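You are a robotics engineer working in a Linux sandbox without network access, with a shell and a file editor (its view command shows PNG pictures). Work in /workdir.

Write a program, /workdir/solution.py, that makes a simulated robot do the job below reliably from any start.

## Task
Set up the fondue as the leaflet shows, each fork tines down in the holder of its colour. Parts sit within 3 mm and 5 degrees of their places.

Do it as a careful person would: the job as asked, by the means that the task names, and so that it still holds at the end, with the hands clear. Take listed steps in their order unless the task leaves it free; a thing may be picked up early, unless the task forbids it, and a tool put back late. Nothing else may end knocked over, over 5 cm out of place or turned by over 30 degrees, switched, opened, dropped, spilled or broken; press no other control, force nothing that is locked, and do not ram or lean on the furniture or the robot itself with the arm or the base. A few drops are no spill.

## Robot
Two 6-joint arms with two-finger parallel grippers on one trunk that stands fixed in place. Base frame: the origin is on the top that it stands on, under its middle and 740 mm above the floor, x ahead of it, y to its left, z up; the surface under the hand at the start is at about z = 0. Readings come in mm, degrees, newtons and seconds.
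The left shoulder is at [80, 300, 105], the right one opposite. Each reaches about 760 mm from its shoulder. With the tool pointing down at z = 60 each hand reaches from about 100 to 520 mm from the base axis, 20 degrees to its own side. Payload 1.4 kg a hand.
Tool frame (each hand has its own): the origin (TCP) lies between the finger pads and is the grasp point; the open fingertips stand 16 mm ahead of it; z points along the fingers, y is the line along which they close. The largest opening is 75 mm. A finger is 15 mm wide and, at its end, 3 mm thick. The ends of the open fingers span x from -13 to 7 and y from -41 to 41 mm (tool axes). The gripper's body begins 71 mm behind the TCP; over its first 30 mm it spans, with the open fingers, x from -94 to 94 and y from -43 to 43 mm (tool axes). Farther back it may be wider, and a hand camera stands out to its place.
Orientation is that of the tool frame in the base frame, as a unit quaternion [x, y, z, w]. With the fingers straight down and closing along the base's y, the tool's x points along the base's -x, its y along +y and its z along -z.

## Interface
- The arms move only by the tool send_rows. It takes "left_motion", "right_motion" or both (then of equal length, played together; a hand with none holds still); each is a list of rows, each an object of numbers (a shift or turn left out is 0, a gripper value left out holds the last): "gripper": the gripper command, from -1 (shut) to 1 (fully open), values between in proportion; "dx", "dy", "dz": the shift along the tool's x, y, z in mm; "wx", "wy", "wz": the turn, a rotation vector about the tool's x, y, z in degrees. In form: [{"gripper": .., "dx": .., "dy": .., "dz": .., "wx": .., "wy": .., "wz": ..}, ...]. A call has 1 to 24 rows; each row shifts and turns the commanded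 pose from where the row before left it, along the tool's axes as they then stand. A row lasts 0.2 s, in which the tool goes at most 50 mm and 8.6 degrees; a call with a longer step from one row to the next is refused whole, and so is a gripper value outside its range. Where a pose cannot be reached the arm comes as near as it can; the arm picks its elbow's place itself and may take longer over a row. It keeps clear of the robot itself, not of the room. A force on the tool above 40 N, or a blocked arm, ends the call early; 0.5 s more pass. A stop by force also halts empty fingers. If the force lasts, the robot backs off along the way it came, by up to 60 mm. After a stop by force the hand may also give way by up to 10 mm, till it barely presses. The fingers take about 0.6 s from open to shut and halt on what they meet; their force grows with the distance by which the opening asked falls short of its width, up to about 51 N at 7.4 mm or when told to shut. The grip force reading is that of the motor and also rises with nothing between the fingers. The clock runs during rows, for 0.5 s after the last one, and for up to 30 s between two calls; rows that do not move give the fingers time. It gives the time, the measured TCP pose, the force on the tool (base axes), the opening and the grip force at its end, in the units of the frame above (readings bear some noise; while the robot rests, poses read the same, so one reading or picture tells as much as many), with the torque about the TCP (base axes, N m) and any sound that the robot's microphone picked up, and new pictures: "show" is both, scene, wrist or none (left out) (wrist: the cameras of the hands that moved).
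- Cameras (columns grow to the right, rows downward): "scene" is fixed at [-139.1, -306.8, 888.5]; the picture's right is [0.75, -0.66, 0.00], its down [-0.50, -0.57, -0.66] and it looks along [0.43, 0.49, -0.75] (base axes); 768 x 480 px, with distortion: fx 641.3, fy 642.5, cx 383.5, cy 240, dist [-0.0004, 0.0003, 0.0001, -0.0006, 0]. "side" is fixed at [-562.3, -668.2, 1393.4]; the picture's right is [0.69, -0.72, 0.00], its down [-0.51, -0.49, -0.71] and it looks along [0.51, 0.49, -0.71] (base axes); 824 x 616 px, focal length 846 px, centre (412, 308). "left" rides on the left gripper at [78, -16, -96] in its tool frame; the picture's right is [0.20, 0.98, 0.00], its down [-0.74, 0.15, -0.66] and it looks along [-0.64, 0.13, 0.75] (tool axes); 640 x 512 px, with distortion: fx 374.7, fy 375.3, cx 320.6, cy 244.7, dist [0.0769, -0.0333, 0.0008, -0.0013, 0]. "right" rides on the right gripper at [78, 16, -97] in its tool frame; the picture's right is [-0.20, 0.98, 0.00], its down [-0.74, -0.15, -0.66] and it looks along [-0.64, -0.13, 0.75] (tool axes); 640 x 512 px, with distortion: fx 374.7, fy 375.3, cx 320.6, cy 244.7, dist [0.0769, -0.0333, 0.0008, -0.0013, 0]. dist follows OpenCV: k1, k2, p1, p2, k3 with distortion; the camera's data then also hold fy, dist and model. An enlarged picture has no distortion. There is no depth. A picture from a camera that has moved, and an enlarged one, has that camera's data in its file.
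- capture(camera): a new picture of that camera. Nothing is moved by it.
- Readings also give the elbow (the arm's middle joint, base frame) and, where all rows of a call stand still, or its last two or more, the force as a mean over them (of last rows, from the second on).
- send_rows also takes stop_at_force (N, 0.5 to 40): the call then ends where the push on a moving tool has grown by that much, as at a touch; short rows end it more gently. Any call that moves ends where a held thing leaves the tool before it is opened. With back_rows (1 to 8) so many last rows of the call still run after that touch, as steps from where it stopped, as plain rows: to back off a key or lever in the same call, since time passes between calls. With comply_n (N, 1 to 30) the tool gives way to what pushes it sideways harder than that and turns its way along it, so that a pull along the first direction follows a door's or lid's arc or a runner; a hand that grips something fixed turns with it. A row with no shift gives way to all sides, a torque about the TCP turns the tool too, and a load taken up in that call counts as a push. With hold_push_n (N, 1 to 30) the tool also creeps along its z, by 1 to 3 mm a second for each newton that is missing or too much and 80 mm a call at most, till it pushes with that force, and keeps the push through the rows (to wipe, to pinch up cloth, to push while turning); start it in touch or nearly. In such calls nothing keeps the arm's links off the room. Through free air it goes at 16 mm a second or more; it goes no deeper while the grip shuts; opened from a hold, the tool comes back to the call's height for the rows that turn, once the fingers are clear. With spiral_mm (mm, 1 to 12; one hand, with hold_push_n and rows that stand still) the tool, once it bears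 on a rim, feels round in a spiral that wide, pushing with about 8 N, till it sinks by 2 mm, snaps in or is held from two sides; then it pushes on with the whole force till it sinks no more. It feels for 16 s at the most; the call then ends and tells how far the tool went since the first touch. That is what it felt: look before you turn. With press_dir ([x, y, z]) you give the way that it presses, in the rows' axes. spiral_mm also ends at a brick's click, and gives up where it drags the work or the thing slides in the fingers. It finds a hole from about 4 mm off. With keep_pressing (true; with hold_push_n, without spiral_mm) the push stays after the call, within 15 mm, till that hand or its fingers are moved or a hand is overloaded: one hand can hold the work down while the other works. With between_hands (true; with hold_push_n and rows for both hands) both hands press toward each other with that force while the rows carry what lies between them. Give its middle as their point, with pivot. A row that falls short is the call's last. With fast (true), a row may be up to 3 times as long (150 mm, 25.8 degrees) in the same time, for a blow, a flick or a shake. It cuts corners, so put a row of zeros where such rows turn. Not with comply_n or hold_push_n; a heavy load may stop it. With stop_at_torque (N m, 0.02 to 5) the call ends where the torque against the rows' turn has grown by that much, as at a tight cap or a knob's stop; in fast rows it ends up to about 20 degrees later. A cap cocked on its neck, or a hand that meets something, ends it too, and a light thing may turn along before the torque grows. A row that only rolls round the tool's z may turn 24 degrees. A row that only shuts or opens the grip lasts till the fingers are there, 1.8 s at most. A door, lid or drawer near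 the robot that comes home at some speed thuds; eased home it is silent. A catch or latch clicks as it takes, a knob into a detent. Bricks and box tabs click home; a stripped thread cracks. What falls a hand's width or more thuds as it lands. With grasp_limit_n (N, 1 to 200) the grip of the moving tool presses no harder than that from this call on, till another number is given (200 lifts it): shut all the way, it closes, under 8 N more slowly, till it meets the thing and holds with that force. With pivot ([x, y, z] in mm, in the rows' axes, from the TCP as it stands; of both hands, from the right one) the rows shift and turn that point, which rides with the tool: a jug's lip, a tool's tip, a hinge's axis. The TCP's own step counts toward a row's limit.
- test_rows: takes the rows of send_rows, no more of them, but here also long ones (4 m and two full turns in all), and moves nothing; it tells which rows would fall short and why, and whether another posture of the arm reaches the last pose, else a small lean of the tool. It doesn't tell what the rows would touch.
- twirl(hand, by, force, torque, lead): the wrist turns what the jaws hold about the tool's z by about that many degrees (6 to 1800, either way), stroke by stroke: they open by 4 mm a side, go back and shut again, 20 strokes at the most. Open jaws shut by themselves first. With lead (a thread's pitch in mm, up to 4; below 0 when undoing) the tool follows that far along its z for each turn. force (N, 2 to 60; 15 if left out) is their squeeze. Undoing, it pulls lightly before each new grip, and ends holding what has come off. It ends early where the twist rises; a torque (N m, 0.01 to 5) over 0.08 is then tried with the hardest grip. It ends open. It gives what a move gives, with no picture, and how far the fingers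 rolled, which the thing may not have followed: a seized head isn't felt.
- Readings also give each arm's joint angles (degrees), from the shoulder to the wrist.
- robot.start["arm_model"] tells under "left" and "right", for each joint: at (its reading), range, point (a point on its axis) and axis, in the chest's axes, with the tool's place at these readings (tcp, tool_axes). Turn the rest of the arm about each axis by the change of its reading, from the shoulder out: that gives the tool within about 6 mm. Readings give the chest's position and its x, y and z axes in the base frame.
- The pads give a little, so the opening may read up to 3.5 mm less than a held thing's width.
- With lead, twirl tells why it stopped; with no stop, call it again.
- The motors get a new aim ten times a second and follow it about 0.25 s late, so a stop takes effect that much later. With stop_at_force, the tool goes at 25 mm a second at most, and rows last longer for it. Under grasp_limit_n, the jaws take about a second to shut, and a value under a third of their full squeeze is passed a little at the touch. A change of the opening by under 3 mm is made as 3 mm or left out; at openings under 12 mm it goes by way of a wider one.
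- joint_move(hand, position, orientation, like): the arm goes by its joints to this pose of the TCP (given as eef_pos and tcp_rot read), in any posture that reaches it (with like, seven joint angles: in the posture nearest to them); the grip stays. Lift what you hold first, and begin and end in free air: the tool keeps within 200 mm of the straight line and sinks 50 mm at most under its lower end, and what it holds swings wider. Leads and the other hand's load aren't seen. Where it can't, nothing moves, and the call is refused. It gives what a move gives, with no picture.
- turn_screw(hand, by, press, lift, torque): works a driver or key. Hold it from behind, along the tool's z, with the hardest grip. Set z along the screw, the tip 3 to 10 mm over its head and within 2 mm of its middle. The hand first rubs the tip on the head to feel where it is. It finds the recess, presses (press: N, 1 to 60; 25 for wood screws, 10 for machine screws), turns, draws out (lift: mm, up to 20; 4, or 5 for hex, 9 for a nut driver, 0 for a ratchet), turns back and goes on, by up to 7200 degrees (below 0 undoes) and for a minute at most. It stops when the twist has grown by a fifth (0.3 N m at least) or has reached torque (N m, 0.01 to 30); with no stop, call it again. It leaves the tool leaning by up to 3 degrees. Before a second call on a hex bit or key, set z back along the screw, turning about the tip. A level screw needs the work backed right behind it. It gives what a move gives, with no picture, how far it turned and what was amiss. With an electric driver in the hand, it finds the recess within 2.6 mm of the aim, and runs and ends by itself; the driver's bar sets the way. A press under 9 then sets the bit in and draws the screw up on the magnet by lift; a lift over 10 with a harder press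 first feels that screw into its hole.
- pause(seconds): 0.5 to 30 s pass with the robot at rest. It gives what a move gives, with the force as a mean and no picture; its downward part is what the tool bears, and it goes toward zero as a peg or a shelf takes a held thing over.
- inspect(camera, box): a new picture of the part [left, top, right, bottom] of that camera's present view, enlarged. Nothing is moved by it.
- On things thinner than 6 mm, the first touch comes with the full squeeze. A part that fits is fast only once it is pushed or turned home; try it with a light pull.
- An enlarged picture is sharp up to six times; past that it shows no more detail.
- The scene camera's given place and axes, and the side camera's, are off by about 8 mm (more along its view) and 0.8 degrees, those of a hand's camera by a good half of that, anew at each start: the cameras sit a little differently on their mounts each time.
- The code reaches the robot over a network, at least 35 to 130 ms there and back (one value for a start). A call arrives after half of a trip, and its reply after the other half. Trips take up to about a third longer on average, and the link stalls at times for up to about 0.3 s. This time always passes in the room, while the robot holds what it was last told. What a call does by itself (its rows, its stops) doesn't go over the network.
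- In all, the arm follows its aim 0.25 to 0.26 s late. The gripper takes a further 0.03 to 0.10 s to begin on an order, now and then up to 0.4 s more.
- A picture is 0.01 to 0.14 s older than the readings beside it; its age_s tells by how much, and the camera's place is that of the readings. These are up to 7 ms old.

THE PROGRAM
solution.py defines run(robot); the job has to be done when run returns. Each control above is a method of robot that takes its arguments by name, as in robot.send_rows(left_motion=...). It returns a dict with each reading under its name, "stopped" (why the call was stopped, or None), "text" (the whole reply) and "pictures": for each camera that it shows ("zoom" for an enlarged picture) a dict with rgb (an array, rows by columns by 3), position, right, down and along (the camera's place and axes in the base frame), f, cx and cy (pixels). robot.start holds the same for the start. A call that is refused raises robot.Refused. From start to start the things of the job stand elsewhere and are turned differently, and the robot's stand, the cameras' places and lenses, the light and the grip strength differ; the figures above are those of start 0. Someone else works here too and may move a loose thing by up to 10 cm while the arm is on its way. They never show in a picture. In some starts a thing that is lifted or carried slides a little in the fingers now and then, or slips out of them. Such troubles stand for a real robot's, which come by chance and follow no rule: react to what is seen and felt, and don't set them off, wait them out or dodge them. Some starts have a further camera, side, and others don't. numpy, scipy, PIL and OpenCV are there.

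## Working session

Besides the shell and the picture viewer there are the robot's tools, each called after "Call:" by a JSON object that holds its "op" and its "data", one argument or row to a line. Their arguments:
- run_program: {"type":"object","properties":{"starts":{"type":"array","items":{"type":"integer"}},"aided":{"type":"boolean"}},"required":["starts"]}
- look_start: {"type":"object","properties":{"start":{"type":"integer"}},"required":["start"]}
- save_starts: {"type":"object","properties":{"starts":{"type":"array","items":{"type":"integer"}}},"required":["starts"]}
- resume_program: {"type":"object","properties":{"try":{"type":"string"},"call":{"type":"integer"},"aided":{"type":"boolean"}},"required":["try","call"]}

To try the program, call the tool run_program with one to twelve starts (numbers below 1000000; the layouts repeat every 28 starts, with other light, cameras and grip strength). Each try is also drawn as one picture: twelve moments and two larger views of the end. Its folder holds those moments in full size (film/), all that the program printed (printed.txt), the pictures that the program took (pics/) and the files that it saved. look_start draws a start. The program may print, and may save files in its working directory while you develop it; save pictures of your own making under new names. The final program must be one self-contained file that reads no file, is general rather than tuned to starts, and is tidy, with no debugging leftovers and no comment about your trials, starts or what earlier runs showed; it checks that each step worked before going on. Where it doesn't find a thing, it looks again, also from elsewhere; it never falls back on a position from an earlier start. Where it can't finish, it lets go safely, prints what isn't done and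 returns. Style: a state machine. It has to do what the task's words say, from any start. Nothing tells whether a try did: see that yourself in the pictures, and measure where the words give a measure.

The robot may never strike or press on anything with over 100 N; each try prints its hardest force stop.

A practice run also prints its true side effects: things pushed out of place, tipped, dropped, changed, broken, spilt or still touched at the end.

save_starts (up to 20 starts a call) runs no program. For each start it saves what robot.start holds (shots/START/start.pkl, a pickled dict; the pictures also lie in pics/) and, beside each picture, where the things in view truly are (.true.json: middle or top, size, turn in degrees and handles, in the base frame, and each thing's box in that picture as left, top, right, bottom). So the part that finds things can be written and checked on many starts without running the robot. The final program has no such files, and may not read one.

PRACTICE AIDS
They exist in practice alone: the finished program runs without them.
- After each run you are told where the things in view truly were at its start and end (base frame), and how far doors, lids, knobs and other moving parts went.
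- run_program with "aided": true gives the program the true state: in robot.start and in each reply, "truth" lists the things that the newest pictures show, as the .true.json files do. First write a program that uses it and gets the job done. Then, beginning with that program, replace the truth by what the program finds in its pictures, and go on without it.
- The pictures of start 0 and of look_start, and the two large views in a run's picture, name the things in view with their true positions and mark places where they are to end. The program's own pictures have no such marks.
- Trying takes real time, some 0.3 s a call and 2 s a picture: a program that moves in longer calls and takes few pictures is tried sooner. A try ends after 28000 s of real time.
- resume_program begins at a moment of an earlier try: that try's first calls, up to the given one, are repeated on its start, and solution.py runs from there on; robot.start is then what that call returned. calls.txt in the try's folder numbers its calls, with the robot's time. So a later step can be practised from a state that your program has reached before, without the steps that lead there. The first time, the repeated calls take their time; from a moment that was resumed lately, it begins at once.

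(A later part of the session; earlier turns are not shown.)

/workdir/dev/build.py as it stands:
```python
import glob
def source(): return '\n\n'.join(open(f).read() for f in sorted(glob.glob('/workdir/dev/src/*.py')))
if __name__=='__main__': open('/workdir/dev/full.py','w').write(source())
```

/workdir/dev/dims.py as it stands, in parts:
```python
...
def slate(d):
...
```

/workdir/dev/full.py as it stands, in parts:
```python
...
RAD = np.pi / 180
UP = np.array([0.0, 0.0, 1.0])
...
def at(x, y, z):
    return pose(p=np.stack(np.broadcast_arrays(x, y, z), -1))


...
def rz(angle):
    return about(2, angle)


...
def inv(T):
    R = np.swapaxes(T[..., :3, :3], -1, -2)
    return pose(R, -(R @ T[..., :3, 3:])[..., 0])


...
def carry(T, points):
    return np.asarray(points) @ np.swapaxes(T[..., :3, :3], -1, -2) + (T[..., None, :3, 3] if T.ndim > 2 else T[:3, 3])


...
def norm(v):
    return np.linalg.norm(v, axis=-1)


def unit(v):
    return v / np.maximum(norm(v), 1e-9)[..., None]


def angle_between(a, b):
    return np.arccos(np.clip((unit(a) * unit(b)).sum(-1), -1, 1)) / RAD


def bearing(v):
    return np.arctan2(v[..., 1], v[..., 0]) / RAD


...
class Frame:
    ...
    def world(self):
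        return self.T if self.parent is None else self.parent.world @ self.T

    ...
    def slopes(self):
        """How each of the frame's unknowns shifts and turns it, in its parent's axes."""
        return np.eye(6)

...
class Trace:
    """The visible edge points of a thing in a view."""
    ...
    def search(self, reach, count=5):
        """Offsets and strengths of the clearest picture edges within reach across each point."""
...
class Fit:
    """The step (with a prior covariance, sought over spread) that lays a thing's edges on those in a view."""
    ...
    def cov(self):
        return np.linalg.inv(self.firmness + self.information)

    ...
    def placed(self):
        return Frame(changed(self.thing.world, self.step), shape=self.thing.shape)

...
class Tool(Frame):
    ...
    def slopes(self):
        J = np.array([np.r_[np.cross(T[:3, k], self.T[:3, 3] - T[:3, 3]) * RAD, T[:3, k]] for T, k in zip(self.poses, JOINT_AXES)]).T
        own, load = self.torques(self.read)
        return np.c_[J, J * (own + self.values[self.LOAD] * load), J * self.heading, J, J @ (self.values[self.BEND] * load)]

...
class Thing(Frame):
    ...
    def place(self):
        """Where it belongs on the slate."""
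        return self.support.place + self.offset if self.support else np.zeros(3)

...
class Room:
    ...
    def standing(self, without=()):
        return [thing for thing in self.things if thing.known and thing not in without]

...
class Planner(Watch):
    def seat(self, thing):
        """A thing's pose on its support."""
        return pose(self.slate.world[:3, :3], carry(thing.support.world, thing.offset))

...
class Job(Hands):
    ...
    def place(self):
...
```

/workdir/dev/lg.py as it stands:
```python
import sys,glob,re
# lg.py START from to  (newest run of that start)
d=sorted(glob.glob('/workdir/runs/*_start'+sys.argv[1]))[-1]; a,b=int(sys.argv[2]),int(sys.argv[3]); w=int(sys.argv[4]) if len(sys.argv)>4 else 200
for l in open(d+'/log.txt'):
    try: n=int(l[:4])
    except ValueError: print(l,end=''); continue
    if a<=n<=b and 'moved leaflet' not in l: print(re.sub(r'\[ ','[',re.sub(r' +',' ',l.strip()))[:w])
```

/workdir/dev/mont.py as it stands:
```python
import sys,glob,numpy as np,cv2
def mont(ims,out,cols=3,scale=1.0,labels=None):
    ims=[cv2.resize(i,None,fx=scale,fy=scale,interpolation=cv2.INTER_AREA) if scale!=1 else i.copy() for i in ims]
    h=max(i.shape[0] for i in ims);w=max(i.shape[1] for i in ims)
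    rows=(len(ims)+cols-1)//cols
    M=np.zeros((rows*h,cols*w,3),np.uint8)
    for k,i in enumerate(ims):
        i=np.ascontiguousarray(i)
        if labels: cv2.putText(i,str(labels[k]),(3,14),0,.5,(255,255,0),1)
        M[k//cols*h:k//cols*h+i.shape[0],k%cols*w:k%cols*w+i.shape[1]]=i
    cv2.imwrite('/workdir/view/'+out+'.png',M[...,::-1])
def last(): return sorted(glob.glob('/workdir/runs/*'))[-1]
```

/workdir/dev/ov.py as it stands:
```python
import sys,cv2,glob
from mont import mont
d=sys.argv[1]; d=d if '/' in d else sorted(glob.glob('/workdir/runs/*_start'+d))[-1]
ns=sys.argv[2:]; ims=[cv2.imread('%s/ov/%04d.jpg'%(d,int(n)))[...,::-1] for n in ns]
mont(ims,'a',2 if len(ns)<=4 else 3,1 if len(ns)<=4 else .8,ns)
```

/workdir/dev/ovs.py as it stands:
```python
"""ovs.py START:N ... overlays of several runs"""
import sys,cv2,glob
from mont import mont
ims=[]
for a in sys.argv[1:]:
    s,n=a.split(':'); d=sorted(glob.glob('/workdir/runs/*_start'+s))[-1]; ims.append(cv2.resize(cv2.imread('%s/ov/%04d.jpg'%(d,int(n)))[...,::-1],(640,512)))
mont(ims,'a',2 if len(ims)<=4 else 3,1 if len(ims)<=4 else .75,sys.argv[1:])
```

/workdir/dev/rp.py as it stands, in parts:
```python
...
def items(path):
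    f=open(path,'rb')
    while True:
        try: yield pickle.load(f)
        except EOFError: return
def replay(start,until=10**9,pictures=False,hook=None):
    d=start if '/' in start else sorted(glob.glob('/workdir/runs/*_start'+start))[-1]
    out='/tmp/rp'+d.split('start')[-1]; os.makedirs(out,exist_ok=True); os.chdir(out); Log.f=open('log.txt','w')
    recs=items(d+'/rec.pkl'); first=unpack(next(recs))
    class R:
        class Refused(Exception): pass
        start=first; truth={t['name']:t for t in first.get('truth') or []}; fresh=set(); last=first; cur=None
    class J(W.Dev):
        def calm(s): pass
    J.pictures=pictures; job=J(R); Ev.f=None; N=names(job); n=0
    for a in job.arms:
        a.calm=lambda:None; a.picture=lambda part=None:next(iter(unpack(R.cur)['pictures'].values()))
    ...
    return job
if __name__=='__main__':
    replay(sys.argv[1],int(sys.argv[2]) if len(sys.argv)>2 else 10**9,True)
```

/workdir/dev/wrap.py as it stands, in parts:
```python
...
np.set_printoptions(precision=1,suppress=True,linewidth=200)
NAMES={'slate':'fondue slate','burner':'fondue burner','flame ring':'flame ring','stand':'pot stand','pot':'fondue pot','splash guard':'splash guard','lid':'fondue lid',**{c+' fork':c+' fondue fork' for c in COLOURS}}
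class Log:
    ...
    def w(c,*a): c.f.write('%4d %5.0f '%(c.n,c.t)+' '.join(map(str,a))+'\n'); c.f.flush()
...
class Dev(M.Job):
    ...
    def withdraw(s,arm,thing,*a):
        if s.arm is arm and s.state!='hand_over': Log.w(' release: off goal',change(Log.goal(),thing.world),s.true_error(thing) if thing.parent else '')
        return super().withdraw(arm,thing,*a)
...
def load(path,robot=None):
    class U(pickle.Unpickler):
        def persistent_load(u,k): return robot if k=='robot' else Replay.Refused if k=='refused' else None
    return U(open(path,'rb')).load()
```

View /workdir/view/a.png

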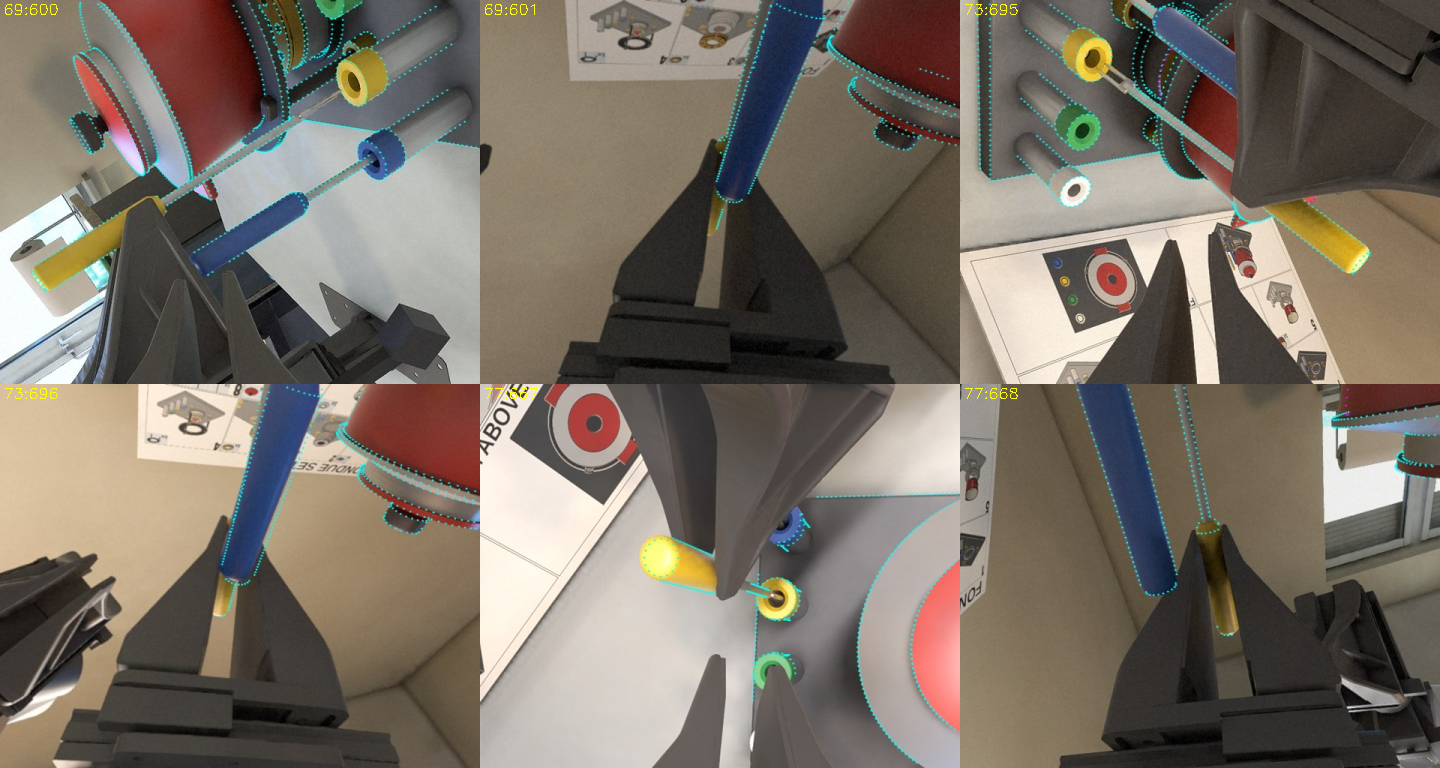

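```bash
cd /workdir/dev; for s in 58 62 64 65 68 69 70 71 73 75 76 77; do echo == $s; awk '/PLACE pot/{p=1} /PLACE (splash|lid|.* fork)|SET_DOWN|PICK/{p=0} p&&/put|release:|MISFIT pot/' ../runs/015_start$s/log.txt | sed -E 's/ +/ /g; s/\[ /[/g; s/^ ?([0-9]+) [0-9]+/\1/; s/put (.).* q /put \1 /; s/release: off goal/rel/; s/MISFIT pot/M/; s/abs .*TRUE/T/; s/TRUE/T/' | awk '!seen[$0]++' | cut -c1-120 | head -6; done
```

```text
== 58
204 put r [55. 44.5 53.5 38. -28.2 -16.6]
230 rel [0.2 1.6 3. 0.5 -0.5 0.4] T [-0.2 0.9 1. ] tilt 1
235 M 0.72 [-0.4 1.3 1.6 1. -0.2 179.9] T [-0. 1.9 0. ] tilt 0
260 put l [-34.6 -27.2 125.9 52.1 -3.4 4.2]
276 rel [-0.5 -0.7 0.6 -0.4 -0.2 -0. ] T [0.5 -1.2 0. ] tilt 0
280 M 0.51 [-0.9 -1. 1.1 0.2 -0.1 -178.1] T [0.5 -1.2 0. ] tilt 0
== 62
225 put l [-23.8 -27.5 135.4 23.8 14.1 20.6]
260 rel [2.3 -1.5 2.6 0.1 -1. -0.3] T [0.2 -3. 1. ] tilt 1
265 M 1.03 [3.1 -0.1 0.8 0.5 -0.3 0.2] T [0.2 -3. 0. ] tilt 0
288 put l [-12.8 -6.7 109.7 57.7 -7.5 -37.3]
310 rel [1.1 -0.9 0.6 -0.2 -0.6 0.1] T [-0.1 -1.1 1. ] tilt 1
315 M 0.47 [1.2 -0.7 0.4 0.1 -0.2 0.8] T [0.1 -2.1 0. ] tilt 0
== 64
202 put l [-5.4 -38.8 134.7 56.2 30.2 52.3]
235 rel [0.8 -0.9 0.7 -0.4 -0.3 0.2] T [1.7 2. 1. ] tilt 1
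239 M 0.57 [1. -1.4 0.6 -0. -0.1 -179.8] T [2.6 3.1 0. ] tilt 0
978 put l [5.3 -26. 126.1 51.6 8.8 3.8]
995 rel [1.2 -0.2 0.6 -0.1 -0.3 0.5] T [0.7 2.9 0. ] tilt 0
999 M 0.44 [0.8 -0.3 1.1 0.4 -0.1 -179.6] T [0.7 2.9 0. ] tilt 0
== 65
233 put l [3.2 -8.3 120.6 35.8 40. 53. ]
257 rel [2. -0.4 0.8 -0. -0.5 -0.1] T [-1. 2. 1.] tilt 1
262 M 0.67 [2.2 -0.2 0.5 0.4 -0. -179. ] T [-1. 2. 0.] tilt 0
283 put l [4.1 9.5 93.7 57.2 1.3 -13.6]
307 rel [1. -0. 0.8 -0.1 -0.2 0. ] T [0. 1. 0.] tilt 1
311 M 0.32 [0.4 -0.1 1.2 -0.1 0.1 180. ] T [0. 1. 0.] tilt 0
== 68
189 put l [13.1 -21.1 127. 64.9 49.1 85.7]
221 rel [1.7 -0.4 0.3 -0.1 -0.7 -0.2] T [-0.3 0.6 0. ] tilt 1
226 M 0.67 [1.6 -0.9 -0.1 -0.5 0.2 179.7] T [-0.6 1.6 0. ] tilt 0
248 put l [4.6 -21.8 123.6 48.3 -0.5 -12.6]
271 rel [1. 0.1 0.5 -0. -0.2 0.4] T [-0.6 1.6 0. ] tilt 0
275 M 0.48 [1.2 0.7 0.7 -0.4 -0.1 179.8] T [-0.9 2.5 0. ] tilt 0
== 69
210 put l [-11.9 -16.8 124.4 37.3 16.8 28.1]
229 rel [1.4 0.1 0.7 0. -0.4 0.2] T [1. 2.4 0. ] tilt 1
233 M 0.27 [0.7 -0.2 0.5 0.1 0.1 -179.5] T [1. 2.4 0. ] tilt 0
== 70
209 put l [-10.5 -15.3 123.3 36.4 18.7 31.8]
240 rel [0.7 0.2 -0.2 -0.1 -0.3 0.5] T [0. 1. 0.] tilt 1
245 M 0.43 [1.2 0.6 -0.1 0.2 -0.3 -178.8] T [-1. 1. 0.] tilt 0
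== 71
201 put l [5.1 -6.2 123. 13.5 10.1 -0.8]
233 rel [2.2 -1.7 3.1 -0.3 -0.8 -0.2] T [0. 2. 1.] tilt 2
238 M 0.98 [2. -1.3 1.8 -0.2 -0. 179.4] T [0. 2. 0.] tilt 0
259 put l [5.1 13.9 91.2 49. 14.1 13.6]
281 rel [0.5 -3.6 0.1 -0. -0.3 -0.3] T [2. 0. 0.] tilt 0
286 M 1.28 [-0.3 -3.7 0.7 0.3 0.1 -179.7] T [2. 0. 0.] tilt 0
== 73
244 put l [0.6 -0.1 113.1 43.5 45. 65.7]
285 rel [1.9 -1.3 1. -0.1 -0.9 -0.2] T [1.1 2.9 1. ] tilt 1
290 M 0.75 [1.7 -1.3 0.3 -0.6 0.3 179.8] T [1. 3.9 0. ] tilt 0
312 put l [-8. 2.4 104.1 47.9 -16.5 -40.4]
350 rel [1.5 -0.8 1.9 0. -0.8 0. ] T [-0.8 2.6 1. ] tilt 1
355 M 0.75 [1.3 -1. 1.6 -0.8 0.3 179. ] T [-0. 3.7 0. ] tilt 0
== 75
244 put l [-4.4 -15.4 121.8 45.7 29.5 51.8]
263 rel [1.1 0.5 0.6 0.2 -0.3 0.1] T [1. 2. 0.] tilt 1
267 M 0.35 [1.3 0.2 0.2 -0.1 0.1 -179.5] T [0. 2. 0.] tilt 0
== 76
248 put l [-5.3 -11.9 119.7 45.4 29.2 52.4]
283 rel [1.4 0.5 0.2 -0.1 -0.6 -0.1] T [-2. 1. 0.] tilt 1
288 M 0.40 [1.2 0.2 -0. -0. 0.2 179.7] T [-2. 1. 0.] tilt 0
1000 put l [1.6 6. 98.3 56.7 5.5 -0.3]
1017 rel [1.3 0. 0.5 0. -0.3 0.1] T [0. 2. 0.] tilt 0
1021 M 0.55 [1.4 -0.1 1.2 -0.1 0.2 179.9] T [0. 2. 0.] tilt 0
== 77
224 put r [51.2 38.3 64.6 28.7 -16.4 -4.6]
261 put l [-4.7 -14.7 124.2 57.2 46.3 77.9]
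292 rel [1.7 -1.3 1.1 -0.1 -0.6 0. ] T [1.8 -1.4 0. ] tilt 1
297 M 0.78 [1.5 -1.2 0.9 0. -0.2 -1.6] T [1.8 -1.4 0. ] tilt 0
322 put l [-32.1 -4.4 109. 56.4 -2.4 7.8]
343 rel [2.6 2.6 2.1 0.5 -0.7 -0.7] T [2.5 0.4 1. ] tilt 1
```

```bash
cd /workdir/dev; python lg.py 62 248 265 200 | grep -v outlook| sed -E 's/; serr[^;]*//' ; python lg.py 73 336 355 200 | grep -v outlook | sed -E 's/; serr[^;]*//'
```

```text
249 348 look r gap 9.9 z2.9 d381 e59 slate 73/0.92; pot 256/0.90 [-0.9 -1.7 0.1 -0.1 0.1 -0.3]; err [-8.4 0.3 1.6] tilt 0.3/1; vg 0.43
250 348 look l gap 4.4 !stand 21/0.19; pot 254/0.80 [0. 0.1 -0.2 -0. -0.1 -0. ]; err [-8.6 0.1 1.6] tilt 0.4/1; vg 0.34
251 349 app l z 88 err [0.2 -0.9 0.6 0.1 -0.2 0.1] trim [0.3 -3.8 0.4 -0.1 -0.9 -0.7] F [1.3 0. -2.3]
252 350 app l z 83 err [-0.4 0.9 -1.1 0.2 0.1 0.4] trim [0.3 -3.5 -0. -0.1 -0.9 -0.5] F [0.8 1.2 -2.4]
253 350 app l z 78 err [-0.9 1.2 -2.5 0.1 0.3 0.4] trim [0. -3.2 -1. -0.1 -0.8 -0.4] F [0.8 2.2 -2.1]
254 351 app l z 78 err [-1.7 1.3 -1.9 0.1 0.5 0.3] trim [-0.8 -2.4 -2.2 -0. -0.6 -0.3] F [4.8 -0.4 -1.9]
255 352 app l z 78 err [-1.7 1.3 -1.6 -0.1 0.6 0.2] trim [-1.7 -1.5 -3. -0.1 -0.3 -0.2] F [3.8 0.3 -3.3]
256 353 app l z 78 err [-1.5 1.6 -1.5 -0.1 0.8 0.3] trim [-2.3 -0.4 -3.8 -0.1 0.1 -0. ] F [2.7 -0.2 1.9]
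258 354 look r gap 9.9 z2.9 d393 e61 slate 125/0.89; pot 229/0.91 [0.4 -0.2 1.5 -0.1 -0.1 -0. ]; err [-9.2 -0.5 2.3] tilt 1.0/1; vg 0.45
259 354 look l gap 4.4 !stand 29/0.31; pot 255/0.78 [-0.2 0.4 -0.7 0. -0.1 -0. ]; err [-9.3 -0.4 2. ] tilt 1.1/1; vg 0.32
260 357 release: off goal [2.3 -1.5 2.6 0.1 -1. -0.3] TRUE [0.2 -3. 1. ] tilt 1
264 361 look r gap 9.9 z2.9 d393 e61 slate 150/0.89; pot 269/0.93 [-0.3 -0.7 0.5 0.2 0.8 0.5]; err [-9.1 -0.2 3.7] tilt 0.3/0; vg 0.55
265 361 look l gap 17.4 pot 256/0.86 [0.4 1.9 -3. 0.1 0. 0. ]; err [-8. 1.4 1. ] tilt 0.6/0; vg 0.31
265 361 MISFIT pot 1.03 [3.1 -0.1 0.8 0.5 -0.3 0.2] abs [-0.6 -2.9 0.6] TRUE [0.2 -3. 0. ] tilt 0
265 361 MISFIT pot 1.03 [3.1 -0.1 0.8 0.5 -0.3 0.2] abs [-0.6 -2.9 0.6] TRUE [0.2 -3. 0. ] tilt 0
265 361 SETBACK place Setback the pot does not sit right
265 361 RECOVER pot
336 452 app l z 97 err [-0.1 -2.6 0.9 -0. -0.2 -0.5] trim [2.2 -3. -0.3 -0.5 -0.6 -0. ] F [3.6 -0.8 -3.2]
337 452 app l z 93 err [-0.4 1.1 0.7 0. -0. 0. ] trim [1.9 -2.3 0.2 -0.5 -0.6 0. ] F [4.4 -1. -2.4]
339 453 look r gap 10.0 z2.1 d285 e53 slate 167/0.93; pot 365/0.89 [0.1 -0.5 0.2 0. -0. -0. ]; err [16.9 -10.7 2.4] tilt 0.3/0; vg 0.35
340 453 look l gap 3.4 !slate 19/1.00; pot 215/0.87 [0.1 0.1 -0.1 0. 0. -0. ]; err [16.9 -10.6 2.3] tilt 0.3/0; vg 0.32
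341 455 app l z 89 err [-0.7 1.7 0.1 0.1 0. 0. ] trim [1.4 -1.1 0.3 -0.5 -0.6 0. ] F [6.1 -0.3 -2.3]
342 456 app l z 84 err [1.2 1.7 1.4 0. -0.2 0.1] trim [1.8 -0.5 0.8 -0.5 -0.6 0.1] F [6.7 -1.8 -3.3]
343 456 app l z 79 err [-1.5 -1.2 -1.5 0.2 0.3 -0.4] trim [1.4 -0.9 0.3 -0.4 -0.5 -0. ] F [6.3 -2. -2.5]
344 457 app l z 79 err [-1.6 -1.2 -1.5 0.3 0.6 -0.4] trim [0.6 -1.8 -0.6 -0.3 -0.2 -0.2] F [5.3 -1.9 1. ]
345 458 app l z 79 err [-1.4 -1. -1.3 0.2 0.6 -0.3] trim [-0.1 -2.5 -1.2 -0.2 0. -0.3] F [1.9 -0.2 -2. ]
346 459 app l z 79 err [-1.2 1.3 -1.1 -0.1 0.6 0.1] trim [-0.7 -1.6 -1.9 -0.2 0.3 -0.3] F [-2.1 2.8 1.2]
348 460 look r gap 10.0 z2.1 d295 e54 slate 159/0.96; pot 377/0.90 [0.5 0.1 1. -0.1 -0.2 0.2]; err [16.9 -11. 1.6] tilt 0.9/1; vg 0.37
349 460 look l gap 3.4 slate 30/0.93; pot 215/0.88 [0. -0. -0.4 -0.1 -0. -0.1]; err [16.9 -10.8 1.4] tilt 0.9/1; vg 0.32
350 462 release: off goal [1.5 -0.8 1.9 0. -0.8 0. ] TRUE [-0.8 2.6 1. ] tilt 1
354 466 look r gap 10.0 z2.1 d295 e54 slate 148/0.96; pot 365/0.96 [-0.1 -0.7 -0.7 -0.2 0.6 -1.3]; err [17. -10.2 2.1] tilt 0.4/0; vg 0.43
355 466 look l gap 17.2 pot 208/0.91 [-0.6 1.1 -0.8 0.1 0.1 0.3]; err [17. -10. 1.9] tilt 0.4/0; vg 0.34
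355 466 MISFIT pot 0.75 [1.3 -1. 1.6 -0.8 0.3 179. ] abs [0.9 1.6 1.2] TRUE [-0. 3.7 0. ] tilt 0
355 466 MISFIT pot 0.75 [1.3 -1. 1.6 -0.8 0.3 179. ] abs [0.9 1.6 1.2] TRUE [-0. 3.7 0. ] tilt 0
355 466 SETBACK place Setback the pot does not sit right
355 466 RECOVER pot
```

```bash
cd /workdir/dev; export OMP_NUM_THREADS=1 OPENBLAS_NUM_THREADS=1; cat > b2.py <<'E'
"""believed against true places of the stack at the end (slate level, room bearing)"""
import sys,glob
from wrap import *
from rp import items
import pickle
def report(J,T,tag):
    b=T['fondue slate']; out=[]; E=[]
    for t in J.stack:
        bel=carry(inv(J.slate.world)@t.world,(0,0,t.shape.high[2]/2)); tru=carry(inv(at(*b['centre'][:2],0)@rz(b['yaw'])),T[NAMES[t.name]]['centre'])
        E.append(carry(rz(b['yaw']),bel-tru)); 
    print(tag,' '.join('%s'%e for e in E),'slate tilt',np.cross(UP,J.slate.world[:3,2])[:2]/RAD); return E
def final_truth(d):
    p=d+'/truth_end.pkl'
    try: return pickle.load(open(p,'rb'))
    except FileNotFoundError: pass
    T={}
    for r in items(d+'/rec.pkl'): T.update({t['name']:t for t in r.get('truth') or []})
    pickle.dump(T,open(p,'wb')); return T
if __name__=='__main__':
    A=[]
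    for d in sorted(glob.glob('/workdir/runs/%s_start*'%sys.argv[1])):
        A.append(report(load(sorted(glob.glob(d+'/snap/*'))[-1]),final_truth(d),d[-2:]))
    print('mean',*np.mean(A,0).round(2)); print('std',*np.std(A,0).round(2))
E
python b2.py 015 | sed -E 's/ +/ /g; s/\[ /[/g'; python - <<'E'
import glob,re,numpy as np,collections
D=collections.defaultdict(list)
for f in glob.glob('/workdir/runs/015_*/log.txt'):
    for l in set(open(f)):
        m=re.search(r'MISFIT (.*?) [\d.]+ \[(.*?)\] abs \[(.*?)\]',l)
        if m: D[m[1] if 'fork' not in m[1] else 'fork'].append([float(m[2].split()[2]),float(m[3].split()[2]),np.hypot(*map(float,m[2].split()[:2]))])
for k,v in D.items(): print(k,len(v),np.mean(v,0).round(2),np.std(v,0).round(2))
E
```

```text
58 [0.1 -0.1 0. ] [0.9 0.7 -0.4] [0. 0.4 -0.2] [1.2 0.4 -0.6] [0.3 0.4 0.4] [0.7 0.2 -1.3] slate tilt [0. 0.]
62 [-0.2 0.2 1.2] [0.1 0. -0.2] [-0.5 -0.1 -1. ] [-0.3 -0.1 -1.8] [-0.3 -0.5 0.4] [0.4 -0.5 -1.3] slate tilt [-0. -0.]
64 [0.3 -0.2 -0.1] [0.1 0.1 -0.2] [0.8 0.9 -2.1] [-0.8 -1.2 0.7] [0.4 0.6 0. ] [0.7 0.9 -2. ] slate tilt [0.1 -0.1]
65 [0.7 -0. -0. ] [0.9 -0.4 -0.1] [0.5 0. -1.5] [0.5 -0.9 -1. ] [1. -0.1 0. ] [0.6 -0.3 -1.7] slate tilt [0. -0.]
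68 [0.6 -0.3 -0.2] [0.7 -0.5 -0.2] [0.4 -0.4 -1.2] [-0.4 -0.9 -0.5] [0.3 -0.1 0.2] [0.7 -0.4 -1.5] slate tilt [0.1 -0.1]
69 [-0.6 0.3 0. ] [-0.2 0.2 0. ] [-0.3 -0.1 -1.3] [-0.1 -0.4 -0.7] [-0.2 0.7 0. ] [0.3 -0.1 -1.7] slate tilt [0.1 -0. ]
70 [0.8 0.2 0.1] [-0.1 2.4 -1.5] [0. -0.6 -1.1] [0.8 0. -1.3] [0.9 0.1 0.4] [0.5 -0.2 -1.3] slate tilt [-0. -0.]
71 [0.3 0.2 -0.1] [0.1 -0.3 0. ] [0.6 -0.2 -1. ] [0.7 -0.1 -0.8] [1.1 -0.2 0.1] [1. 0.1 -1.9] slate tilt [0.1 -0. ]
73 [-1.3 -0. -0. ] [0.1 0.8 -0.6] [-0.6 0.3 -1.4] [-0.2 0.6 -2.1] [-0.9 0.3 0.2] [-1.2 0.7 -1.6] slate tilt [-0. -0.1]
75 [0.7 -0.2 0.1] [0.9 -0.5 -0.2] [-0.3 0.3 -0.7] [-0.1 -0.3 -0.5] [0.4 -0.7 0.3] [0. -0.4 -1.5] slate tilt [0.1 -0.1]
76 [0.9 -0.3 0.1] [1.3 0.5 -0.2] [0.8 -0.6 -1.5] [0.1 -0.3 -1.3] [0.5 -0.1 0.1] [0.3 -0.7 -1.7] slate tilt [0. 0.]
77 [-0.6 0.1 0. ] [0.2 0.2 -0.1] [0.1 -0.2 -1.4] [-1. 0.6 0. ] [0.4 0.1 -0.1] [-0. 0. -1.8] slate tilt [-0.1 -0.1]
mean [0.1 -0. 0.1] [0.4 0.3 -0.3] [0.1 -0. -1.2] [0. -0.2 -0.8] [0.3 0. 0.2] [0.3 -0.1 -1.6]
std [0.7 0.2 0.3] [0.5 0.8 0.4] [0.5 0.4 0.5] [0.6 0.6 0.7] [0.6 0.4 0.1] [0.5 0.5 0.2]
fork 78 [-0.27 -0.27  0.78] [0.46 0.45 0.43]
splash guard 48 [ 0.1  -0.04  1.73] [0.69 0.28 0.58]
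lid 25 [-0.48 -0.42  0.38] [0.16 0.25 0.12]
flame ring 12 [-0.31 -0.17  0.56] [0.59 0.21 0.25]
pot 38 [ 0.21 -0.12  1.84] [0.96 0.89 0.82]
stand 21 [-0.25 -0.26  0.52] [0.28 0.27 0.25]
burner 12 [0.24 0.24 0.63] [0.28 0.28 0.3 ]
```

```bash
cd /workdir/dev; python ov.py 73 348 349 354 355
```

```text
(no output)
```

View /workdir/view/a.png

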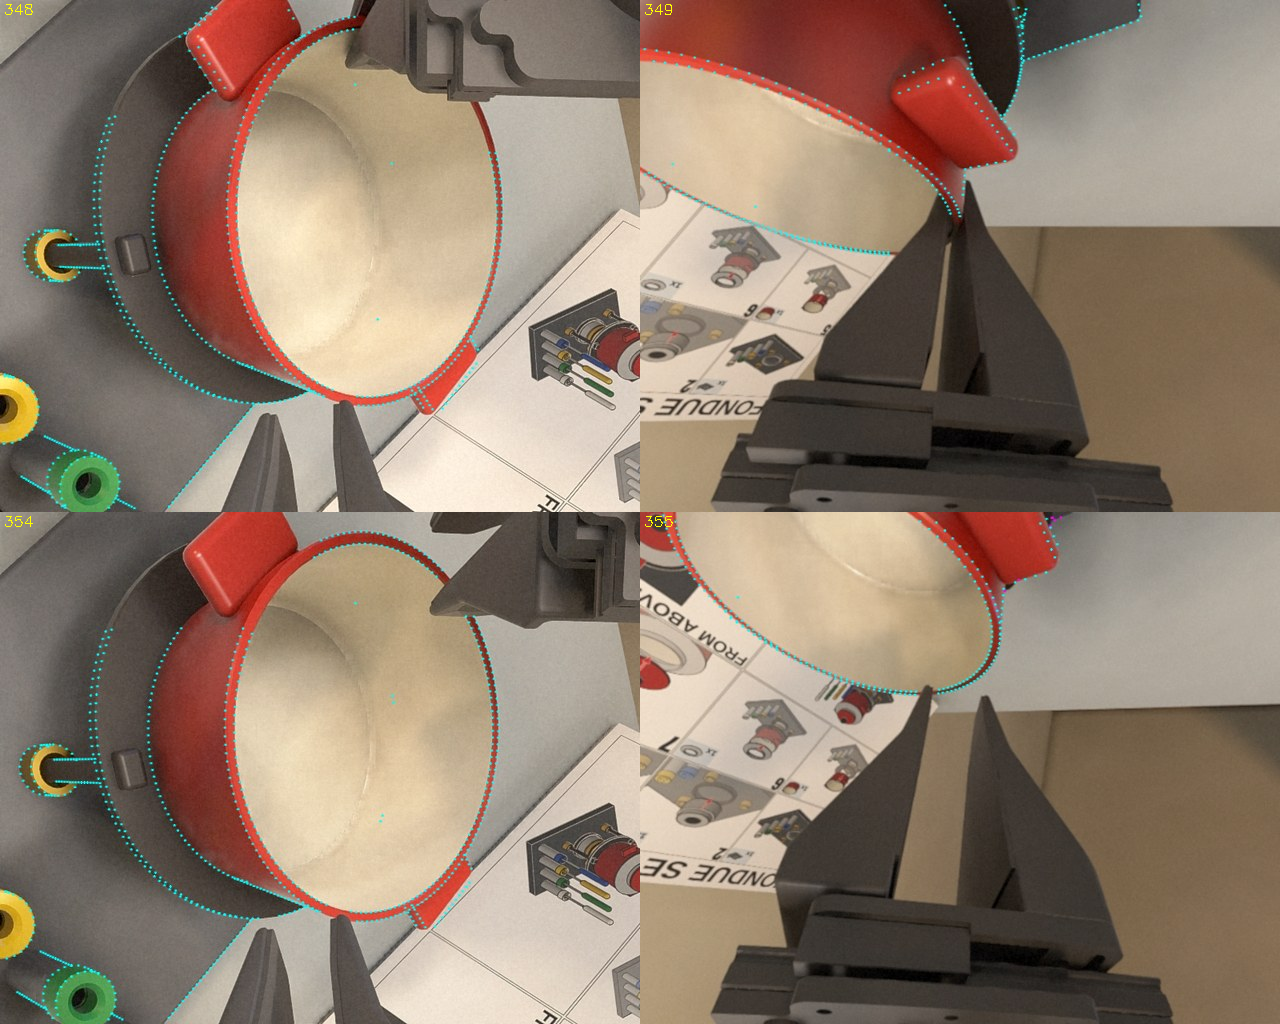

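```bash
cd /workdir/dev; for s in 64 68 73 76; do echo == $s; grep -E "MISFIT (pot|splash|lid|stand)" ../runs/015_start$s/log.txt | uniq | sed -E 's/ +/ /g; s/\[ /[/g; s/^ ?([0-9]+) [0-9]+ MISFIT/\1/; s/TRUE/T/; s/tilt/t/' | head -9; done; python lg.py 64 275 312 210 | grep -v outlook | sed -E 's/; serr[^;]*//; s/ trim.*//' | tail -22
```

```text
== 64
180 stand 0.11 [0.1 0.1 -0.3 0.2 0. -119.9] abs [-0.2 0.1 -0.3] T [-0.1 -0.2 0.9] t 0
239 pot 0.57 [1. -1.4 0.6 -0. -0.1 -179.8] abs [0.9 1.3 0.3] T [2.6 3.1 0. ] t 0
335 splash guard 0.92 [1.9 -0.1 -0. 0.1 -0. 165.2] abs [1.8 3.3 0. ] T [2.6 3.1 -0.1] t 0
379 splash guard 0.97 [2.1 -0.1 -0.1 0.1 -0. 164.8] abs [2. 3.4 -0. ] T [2.6 3.1 -0.1] t 0
425 splash guard 1.02 [2.2 -0.1 0.2 0.1 -0. 149.7] abs [2.1 3.5 0.3] T [2.6 3.1 -0.1] t 0
468 splash guard 0.98 [2.1 -0.2 -0.3 -0.1 -0. 150.2] abs [2. 3.3 -0.1] T [2.6 3.1 -0.1] t 0
511 splash guard 1.01 [2.3 -0.2 -0.3 0. 0. 134.8] abs [1.9 3.5 -0.1] T [2.6 3.1 -0.1] t 0
568 splash guard 0.60 [0.7 1.8 0.4 -0.1 -0. -165. ] abs [1.2 2.9 0.2] T [2.6 3.1 -0.1] t 0
616 lid 0.57 [0.1 0.3 -0.4 -0. 0.2 165.1] abs [1.4 3.1 -0.4] T [1.7 3. 1.2] t 0
== 68
172 stand 0.19 [0.2 -0.5 -0.2 0.1 -0. -120. ] abs [0.4 0.3 -0.2] T [0. -0.3 0.9] t 0
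226 pot 0.67 [1.6 -0.9 -0.1 -0.5 0.2 179.7] abs [0.8 2. -0.4] T [-0.6 1.6 0. ] t 0
275 pot 0.48 [1.2 0.7 0.7 -0.4 -0.1 179.8] abs [-0.5 1.3 0.5] T [-0.9 2.5 0. ] t 0
279 pot 0.47 [0.9 0.7 1. -0.3 0. 179.8] abs [-0.4 1.1 0.8] T [-0.9 2.5 0. ] t 0
366 splash guard 0.92 [2.2 0.4 -0.7 0.2 -0.2 -14.8] abs [-1.2 3.1 -0. ] T [-0.9 2.5 -0.1] t 0
423 splash guard 1.02 [2.4 0.1 -0.3 -0.2 -0.1 15.3] abs [-1.1 3.6 0.3] T [-0.9 2.5 -0.1] t 0
470 splash guard 0.99 [2.1 0.7 0.5 -0.1 0. 60.3] abs [-1.8 3.2 0.1] T [-0.6 1.6 -0.1] t 0
515 splash guard 0.87 [1.7 0.7 1. -0.3 -0.1 75.5] abs [-1.7 2.7 0.5] T [-0.6 1.6 -0.1] t 0
567 lid 0.17 [-0.6 -0.2 -0.4 -0.3 0.1 165.1] abs [-0.9 1.2 -0.2] T [-0.3 0.6 1.2] t 0
== 73
222 stand 0.08 [0.1 0.1 -0.2 0.4 -0. -120.4] abs [-0.1 0.1 -0.2] T [0.5 0.8 0.9] t 0
290 pot 0.75 [1.7 -1.3 0.3 -0.6 0.3 179.8] abs [1.1 2.1 -0. ] T [1. 3.9 0. ] t 0
355 pot 0.75 [1.3 -1. 1.6 -0.8 0.3 179. ] abs [0.9 1.6 1.2] T [-0. 3.7 0. ] t 0
404 pot 0.61 [0.8 0.9 1.6 0.6 -0.5 -179.6] abs [-0.8 0.7 1.3] T [-2. 3.4 0. ] t 0
487 splash guard 0.88 [1.9 0. -0.9 -0.5 0.4 165.1] abs [-1.8 2.8 -0.2] T [-2. 3.4 -0.1] t 0
528 splash guard 0.81 [1.8 -0.5 -1. -0.2 0.1 135. ] abs [-1.2 2.7 -0.3] T [-1. 3.5 -0.1] t 0
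580 lid 0.53 [-0. 0.3 -0.4 1.1 -0.8 -179.9] abs [-1.5 2.6 -0.4] T [-1. 3.5 1.2] t 0
== 76
224 stand 0.24 [-0. 0.7 -0.3 -0. 0.1 -119.9] abs [-0.7 -0.1 -0.3] T [-1. 0. 0.9] t 0
288 pot 0.40 [1.2 0.2 -0. -0. 0.2 179.7] abs [-0.7 1. -0.3] T [-2. 1. 0.] t 0
373 splash guard 0.75 [1.8 -0.1 -0.2 0. -0.2 -14.7] abs [-1. 2.5 -0.4] T [-2. 1. -0.1] t 0
413 splash guard 0.83 [2.1 -0.2 -0.3 0.1 0. -45.2] abs [-0.9 2.8 -0.4] T [-2. 1. -0.1] t 0
456 splash guard 0.89 [2.2 0.1 -0.4 0.1 0.1 -29.7] abs [-1.3 2.9 -0.4] T [-2. 1. -0.1] t 0
504 splash guard 0.99 [2.5 -0.9 0.3 0.1 0.1 -30.1] abs [-0.4 3.3 0.1] T [-2. 2. -0.1] t 0
547 splash guard 0.87 [2.2 -0.2 -0.3 0.1 0.1 0.4] abs [-1.1 2.9 -0.5] T [-2. 2. -0.1] t 0
601 lid 0.49 [-0.1 -0.3 -0.7 0.1 0. 179.9] abs [-1.4 2.3 -0.9] T [-2. 1. 1.2] t 0
878 lid 0.35 [-0.3 -0.4 -0.6 0.3 0.1 179.9] abs [-1.3 1.9 -0.4] T [-2. 1. 1.2] t 0
283 370 grasp left splash guard top tilt 40 at [335.2 -153.4 33.8] q [-60.6 35.6 86.2 19.8 -9. -12.7]
288 380 look l gap 74.9 splas 400/0.90 [-0.1 0.3 -0.9 0.1 -0. -1.2]; err [3.9 0.8 -0.1] tilt 0.1/0
289 381 app l z 36 err [1.1 -3.9 -1.1 -0.6 -0.3 0.6]
290 382 app l z 36 err [0.1 -0.6 -0.1 -0.4 -0. 0.6]
292 383 look l gap 74.9 splas 424/0.87 [0.1 0.3 -0.1 0. -0.1 -0.8]; err [3.9 0.9 -0.1] tilt 0.1/0
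293 384 app l z 27 err [-0.2 1. -1.9 -0.4 -0.1 0.3]
294 385 app l z 27 err [1. -0.6 1.5 -0.5 -0.2 0.4]
295 386 app l z 27 err [0.6 -0.1 2.5 -0.1 -0.1 0.1]
296 387 app l z 27 err [-0.3 -0.1 2. -0. -0.1 -0. ]
298 388 look l gap 74.9 splas 421/0.87 [0.8 0.3 0.3 0. -0. 0.6]; err [4.1 1. -0. ] tilt 0.0/0
299 389 app l z 25 err [-0.4 -0.1 -0.9 -0. -0.1 0. ]
300 390 app l z 25 err [-1.2 -0.1 -0.7 0.1 -0. -0.1]
301 391 app l z 25 err [-1.2 -0.3 -0.3 0.1 -0. -0.1]
302 391 app l z 25 err [-1. -0.9 0.5 -0. -0.1 -0.1]
303 393 moved splash guard [338.0, -161.0, 12.0] -> [340.0, -162.0, 12.0] tilt 0 yaw -60.0
303 393 grasped True gap 64.7
306 396 look l gap 64.7 splas 387/0.88 [2. -0.9 0.3 -0.1 0.4 -0.1]; err [3.4 1.3 -0.2] tilt 1.7/2
306 396 PLACE splash guard
306 396 put left splash guard at [291.9 246.9 127.8] q [-16.8 -36.5 128.7 48.4 -7.6 -9.5]
310 405 look l gap 64.7 splas 386/0.88 [0.1 -0. -0. -0.1 -0.1 0.1]; err [4. 1.2 0.1] tilt 1.5/2; vg 0.43
311 407 app l z 150 err [2.2 -2.2 0.2 -0.7 -0.5 -0.1]
312 408 app l z 146 err [2.7 -1.7 0.5 -0.7 -0.8 0. ]
```

```bash
cd /workdir/dev; export OMP_NUM_THREADS=1 OPENBLAS_NUM_THREADS=1; cat > b3.py <<'E'
"""single-picture estimates of the pot against the slate and stand"""
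import sys,rp
from wrap import *
import wrap as W
s,a,b=sys.argv[1],int(sys.argv[2]),int(sys.argv[3])
def hook(job,arm,focus,v,R):
    if Log.n<a: return
    view=job.lastview; pot=job.stack[3]; out=[]
    fs={t:Fit(view,t,job.standing([t]),np.diag([3,3,3,2,2,2.])**2) for t in (job.slate,job.stack[2],pot)}
    if fs[pot].count<100: return
    P=fs[pot].placed.world; e=view.world[:3,3]-P[:3,3]
    print(Log.n,arm.name[0],'az %d el %d d %d'%(bearing(e),90-angle_between(e,UP),norm(e)),'belief',pot.world[:3,3]-job.seat(pot)[:3,3],'|',' '.join('%s %d/%.2f %s'%(t.name[:3],f.count,f.share,f.step) for t,f in fs.items() if f.count>40))
rp.replay(s,b,True,hook)
E
(python b3.py 64 232 340 > /tmp/a.txt & python b3.py 76 280 375 > /tmp/b.txt; wait); cat /tmp/a.txt /tmp/b.txt | sed -E 's/ +/ /g; s/\[ /[/g'
```

```text
234 l az 144 el 24 d 160 belief [0.7 -1. 0.9] | sla 198/0.89 [0.1 -0.2 -0.1 -0.3 -0.2 0.1] sta 67/0.87 [-0.1 0.3 -0. 0. -0.1 -0.6] pot 328/0.82 [-0. -0. -0. -0. 0. -2.]
239 l az 143 el 35 d 179 belief [1. -1.4 0.6] | sla 107/0.92 [0.1 -0.4 -0. 0. -0.2 0.3] pot 304/0.90 [0. -0. -0. -0. -0. 0.]
310 l az -178 el 44 d 185 belief [0.9 -1.6 0.6] | pot 127/0.98 [-0. -0. -0. 0.1 -0.2 0. ]
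315 l az -179 el 38 d 176 belief [0.9 -1.8 0.5] | pot 172/0.84 [-0.5 -0.3 -0.3 0.1 0.4 0.9]
322 l az -179 el 38 d 176 belief [0.9 -2.1 0.4] | pot 172/0.84 [-0.2 -0.3 -0.4 0.1 0.3 0.9]
330 l az -178 el 35 d 166 belief [0.9 -2.2 0.3] | sla 50/0.90 [-0.1 -0.2 -0.2 -0.1 -0.1 0.2] pot 114/0.84 [-0.2 -0.2 0. -0.1 -0.1 0.3]
335 l az -179 el 39 d 182 belief [0.9 -2.2 0.3] | pot 208/0.42 [-1.1 -0. 4.8 -0.3 -1.6 1.4]
281 r az -128 el 33 d 243 belief [1. -0.6 0.9] | sla 252/0.83 [0.2 -0. -0.2 -0.1 -0. -0. ] sta 167/0.89 [-0.2 -0.3 -0.2 -0.3 0.1 -0.6] pot 285/0.94 [-0.4 -0.3 0.3 0.1 0.2 -0.8]
282 l az 147 el 27 d 156 belief [1.5 0.3 0.3] | sla 190/0.85 [0.4 -1.4 -0.6 -0.1 -0.2 0.2] sta 49/0.82 [-0.5 -0. -0.2 -0.2 0.5 -0.1] pot 269/0.80 [-0.4 0.5 0.1 0.4 -0.1 -0.6]
287 r az -128 el 33 d 243 belief [0.7 -0.7 0.6] | sla 249/0.84 [0.2 0.1 -0.2 -0.1 -0. -0. ] sta 181/0.91 [0.1 -0.4 -0.6 -0.5 0.1 -0.7] pot 307/0.95 [-0.1 -0.1 0. 0. 0. -0.9]
288 l az 147 el 39 d 177 belief [1.2 0.2 -0. ] | sla 120/0.80 [-0.4 -1.6 -1. -0.2 -0.2 0.8] pot 258/0.91 [-0.4 0.7 0.1 0.1 0.1 0.1]
360 l az 171 el 49 d 183 belief [1.1 0.3 0.2] | sla 75/0.85 [0.7 -0.9 -0.9 0. -0.2 0.2] pot 186/0.91 [-0.4 0.2 0.2 0.1 0.2 -0.2]
```

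```bash
cd /workdir/dev; python ovs.py 64:239 64:335 76:287 76:373
```

```text
(no output)
```

View /workdir/view/a.png

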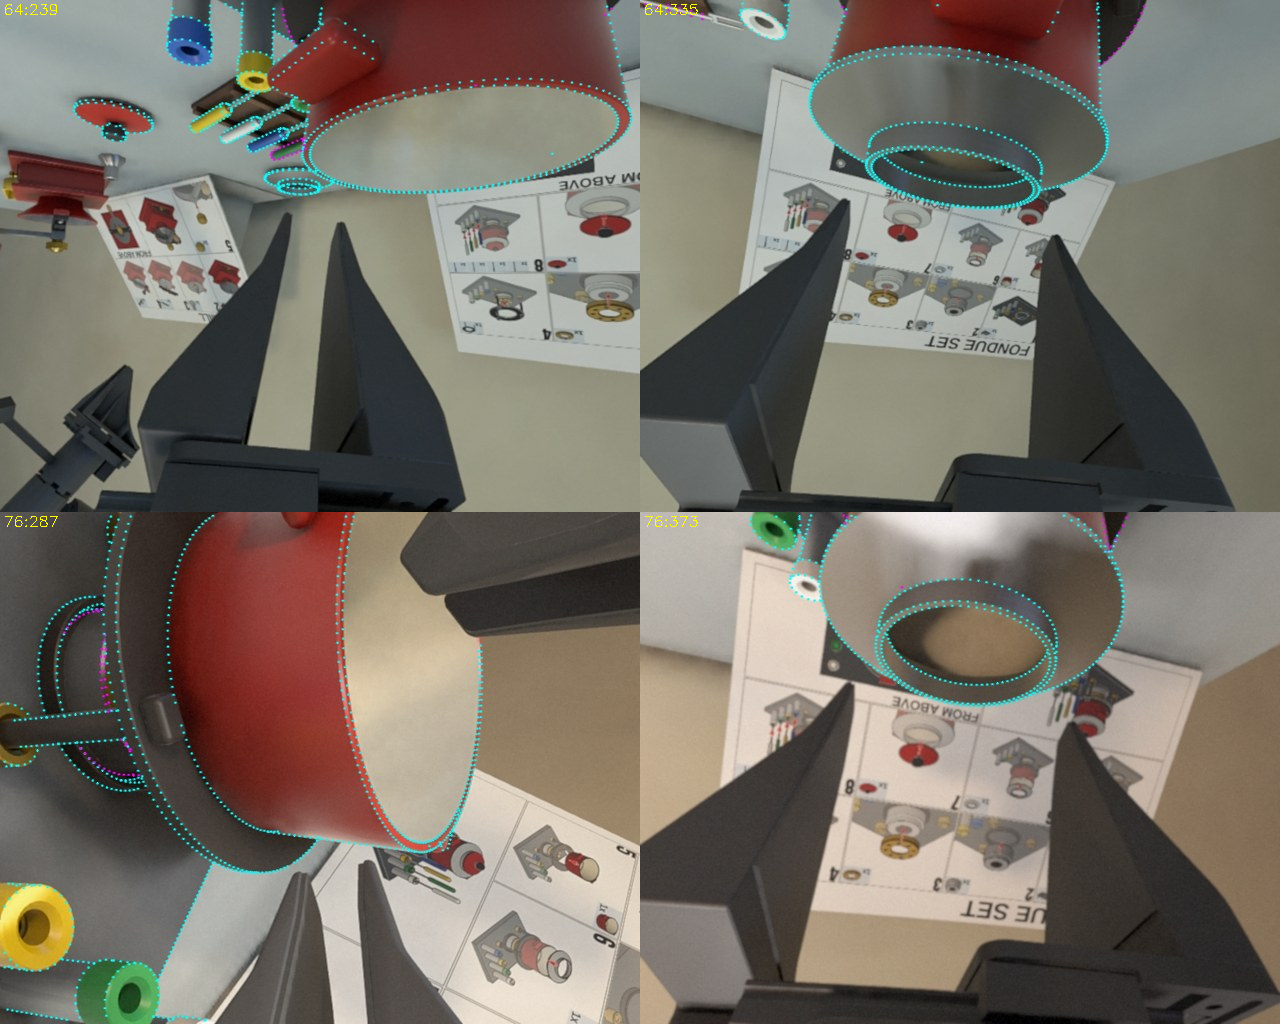

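```bash
cd /workdir/dev; export OMP_NUM_THREADS=1 OPENBLAS_NUM_THREADS=1; cat > r3.py <<'E'
"""collects edge residuals of seated or standing parts, for refining their sizes: r3.py START.."""
import sys,rp,pickle
from wrap import *
import wrap as W
def hook(job,arm,focus,v,R):
    view=job.lastview
    for t in job.stack:
        if not v[t] or t.parent not in(None,job.slate): continue
        d=norm(view.world[:3,3]-t.world[:3,3])
        if d/view.f[0]>0.75: continue
        f=Fit(view,t,job.standing([t]),np.diag([1.5,1.5,1.5,1,1,1])**2)
        if f.count<120 or f.share<.75: continue
        P=f.placed; tr=Trace(view,P,[P,*job.standing([t])],3); off,st,_=tr.search(4); w=st*np.exp(-.5*(off/1.2)**2); k=w.argmax(1); i=np.arange(len(k))
        local=carry(inv(P.world),tr.points); rad=unit(local*(1,1,0))@P.world[:3,:3].T
        if t.parent is None: z=P.world[2,3]; n=UP; sz=np.sqrt(job.belief.cov[2,2]*0+.5**2)
        else: z=(inv(job.slate.world)@P.world)[2,3]-t.place[2]; n=job.slate.world[:3,2]; sz=.4 if v[job.slate] else .8
        out.append(dict(name=t.name,n=Log.n,seated=t.parent is not None,J=tr.slopes,off=off[i,k],w=w[i,k],id=tr.stretches//10,local=local,dr=(tr.slopes[:,:3]*rad).sum(1),dz=tr.slopes[:,:3]@P.world[:3,2],z=z,sz=sz,tilt=np.cross(n,P.world[:3,2])/RAD,eye=view.world[:3,3]-P.world[:3,3],slate=bool(v[job.slate])))
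for s in sys.argv[1:]:
    out=[]; rp.replay(s,hook=hook); pickle.dump(out,open('/tmp/dims_%s.pkl'%s,'wb'))
E
time (python r3.py 58 62 64 65 68 69 & python r3.py 70 71 73 75 76 77; wait)
```

```text
real	5m35.201s
user	10m15.312s
sys	0m1.282s
```

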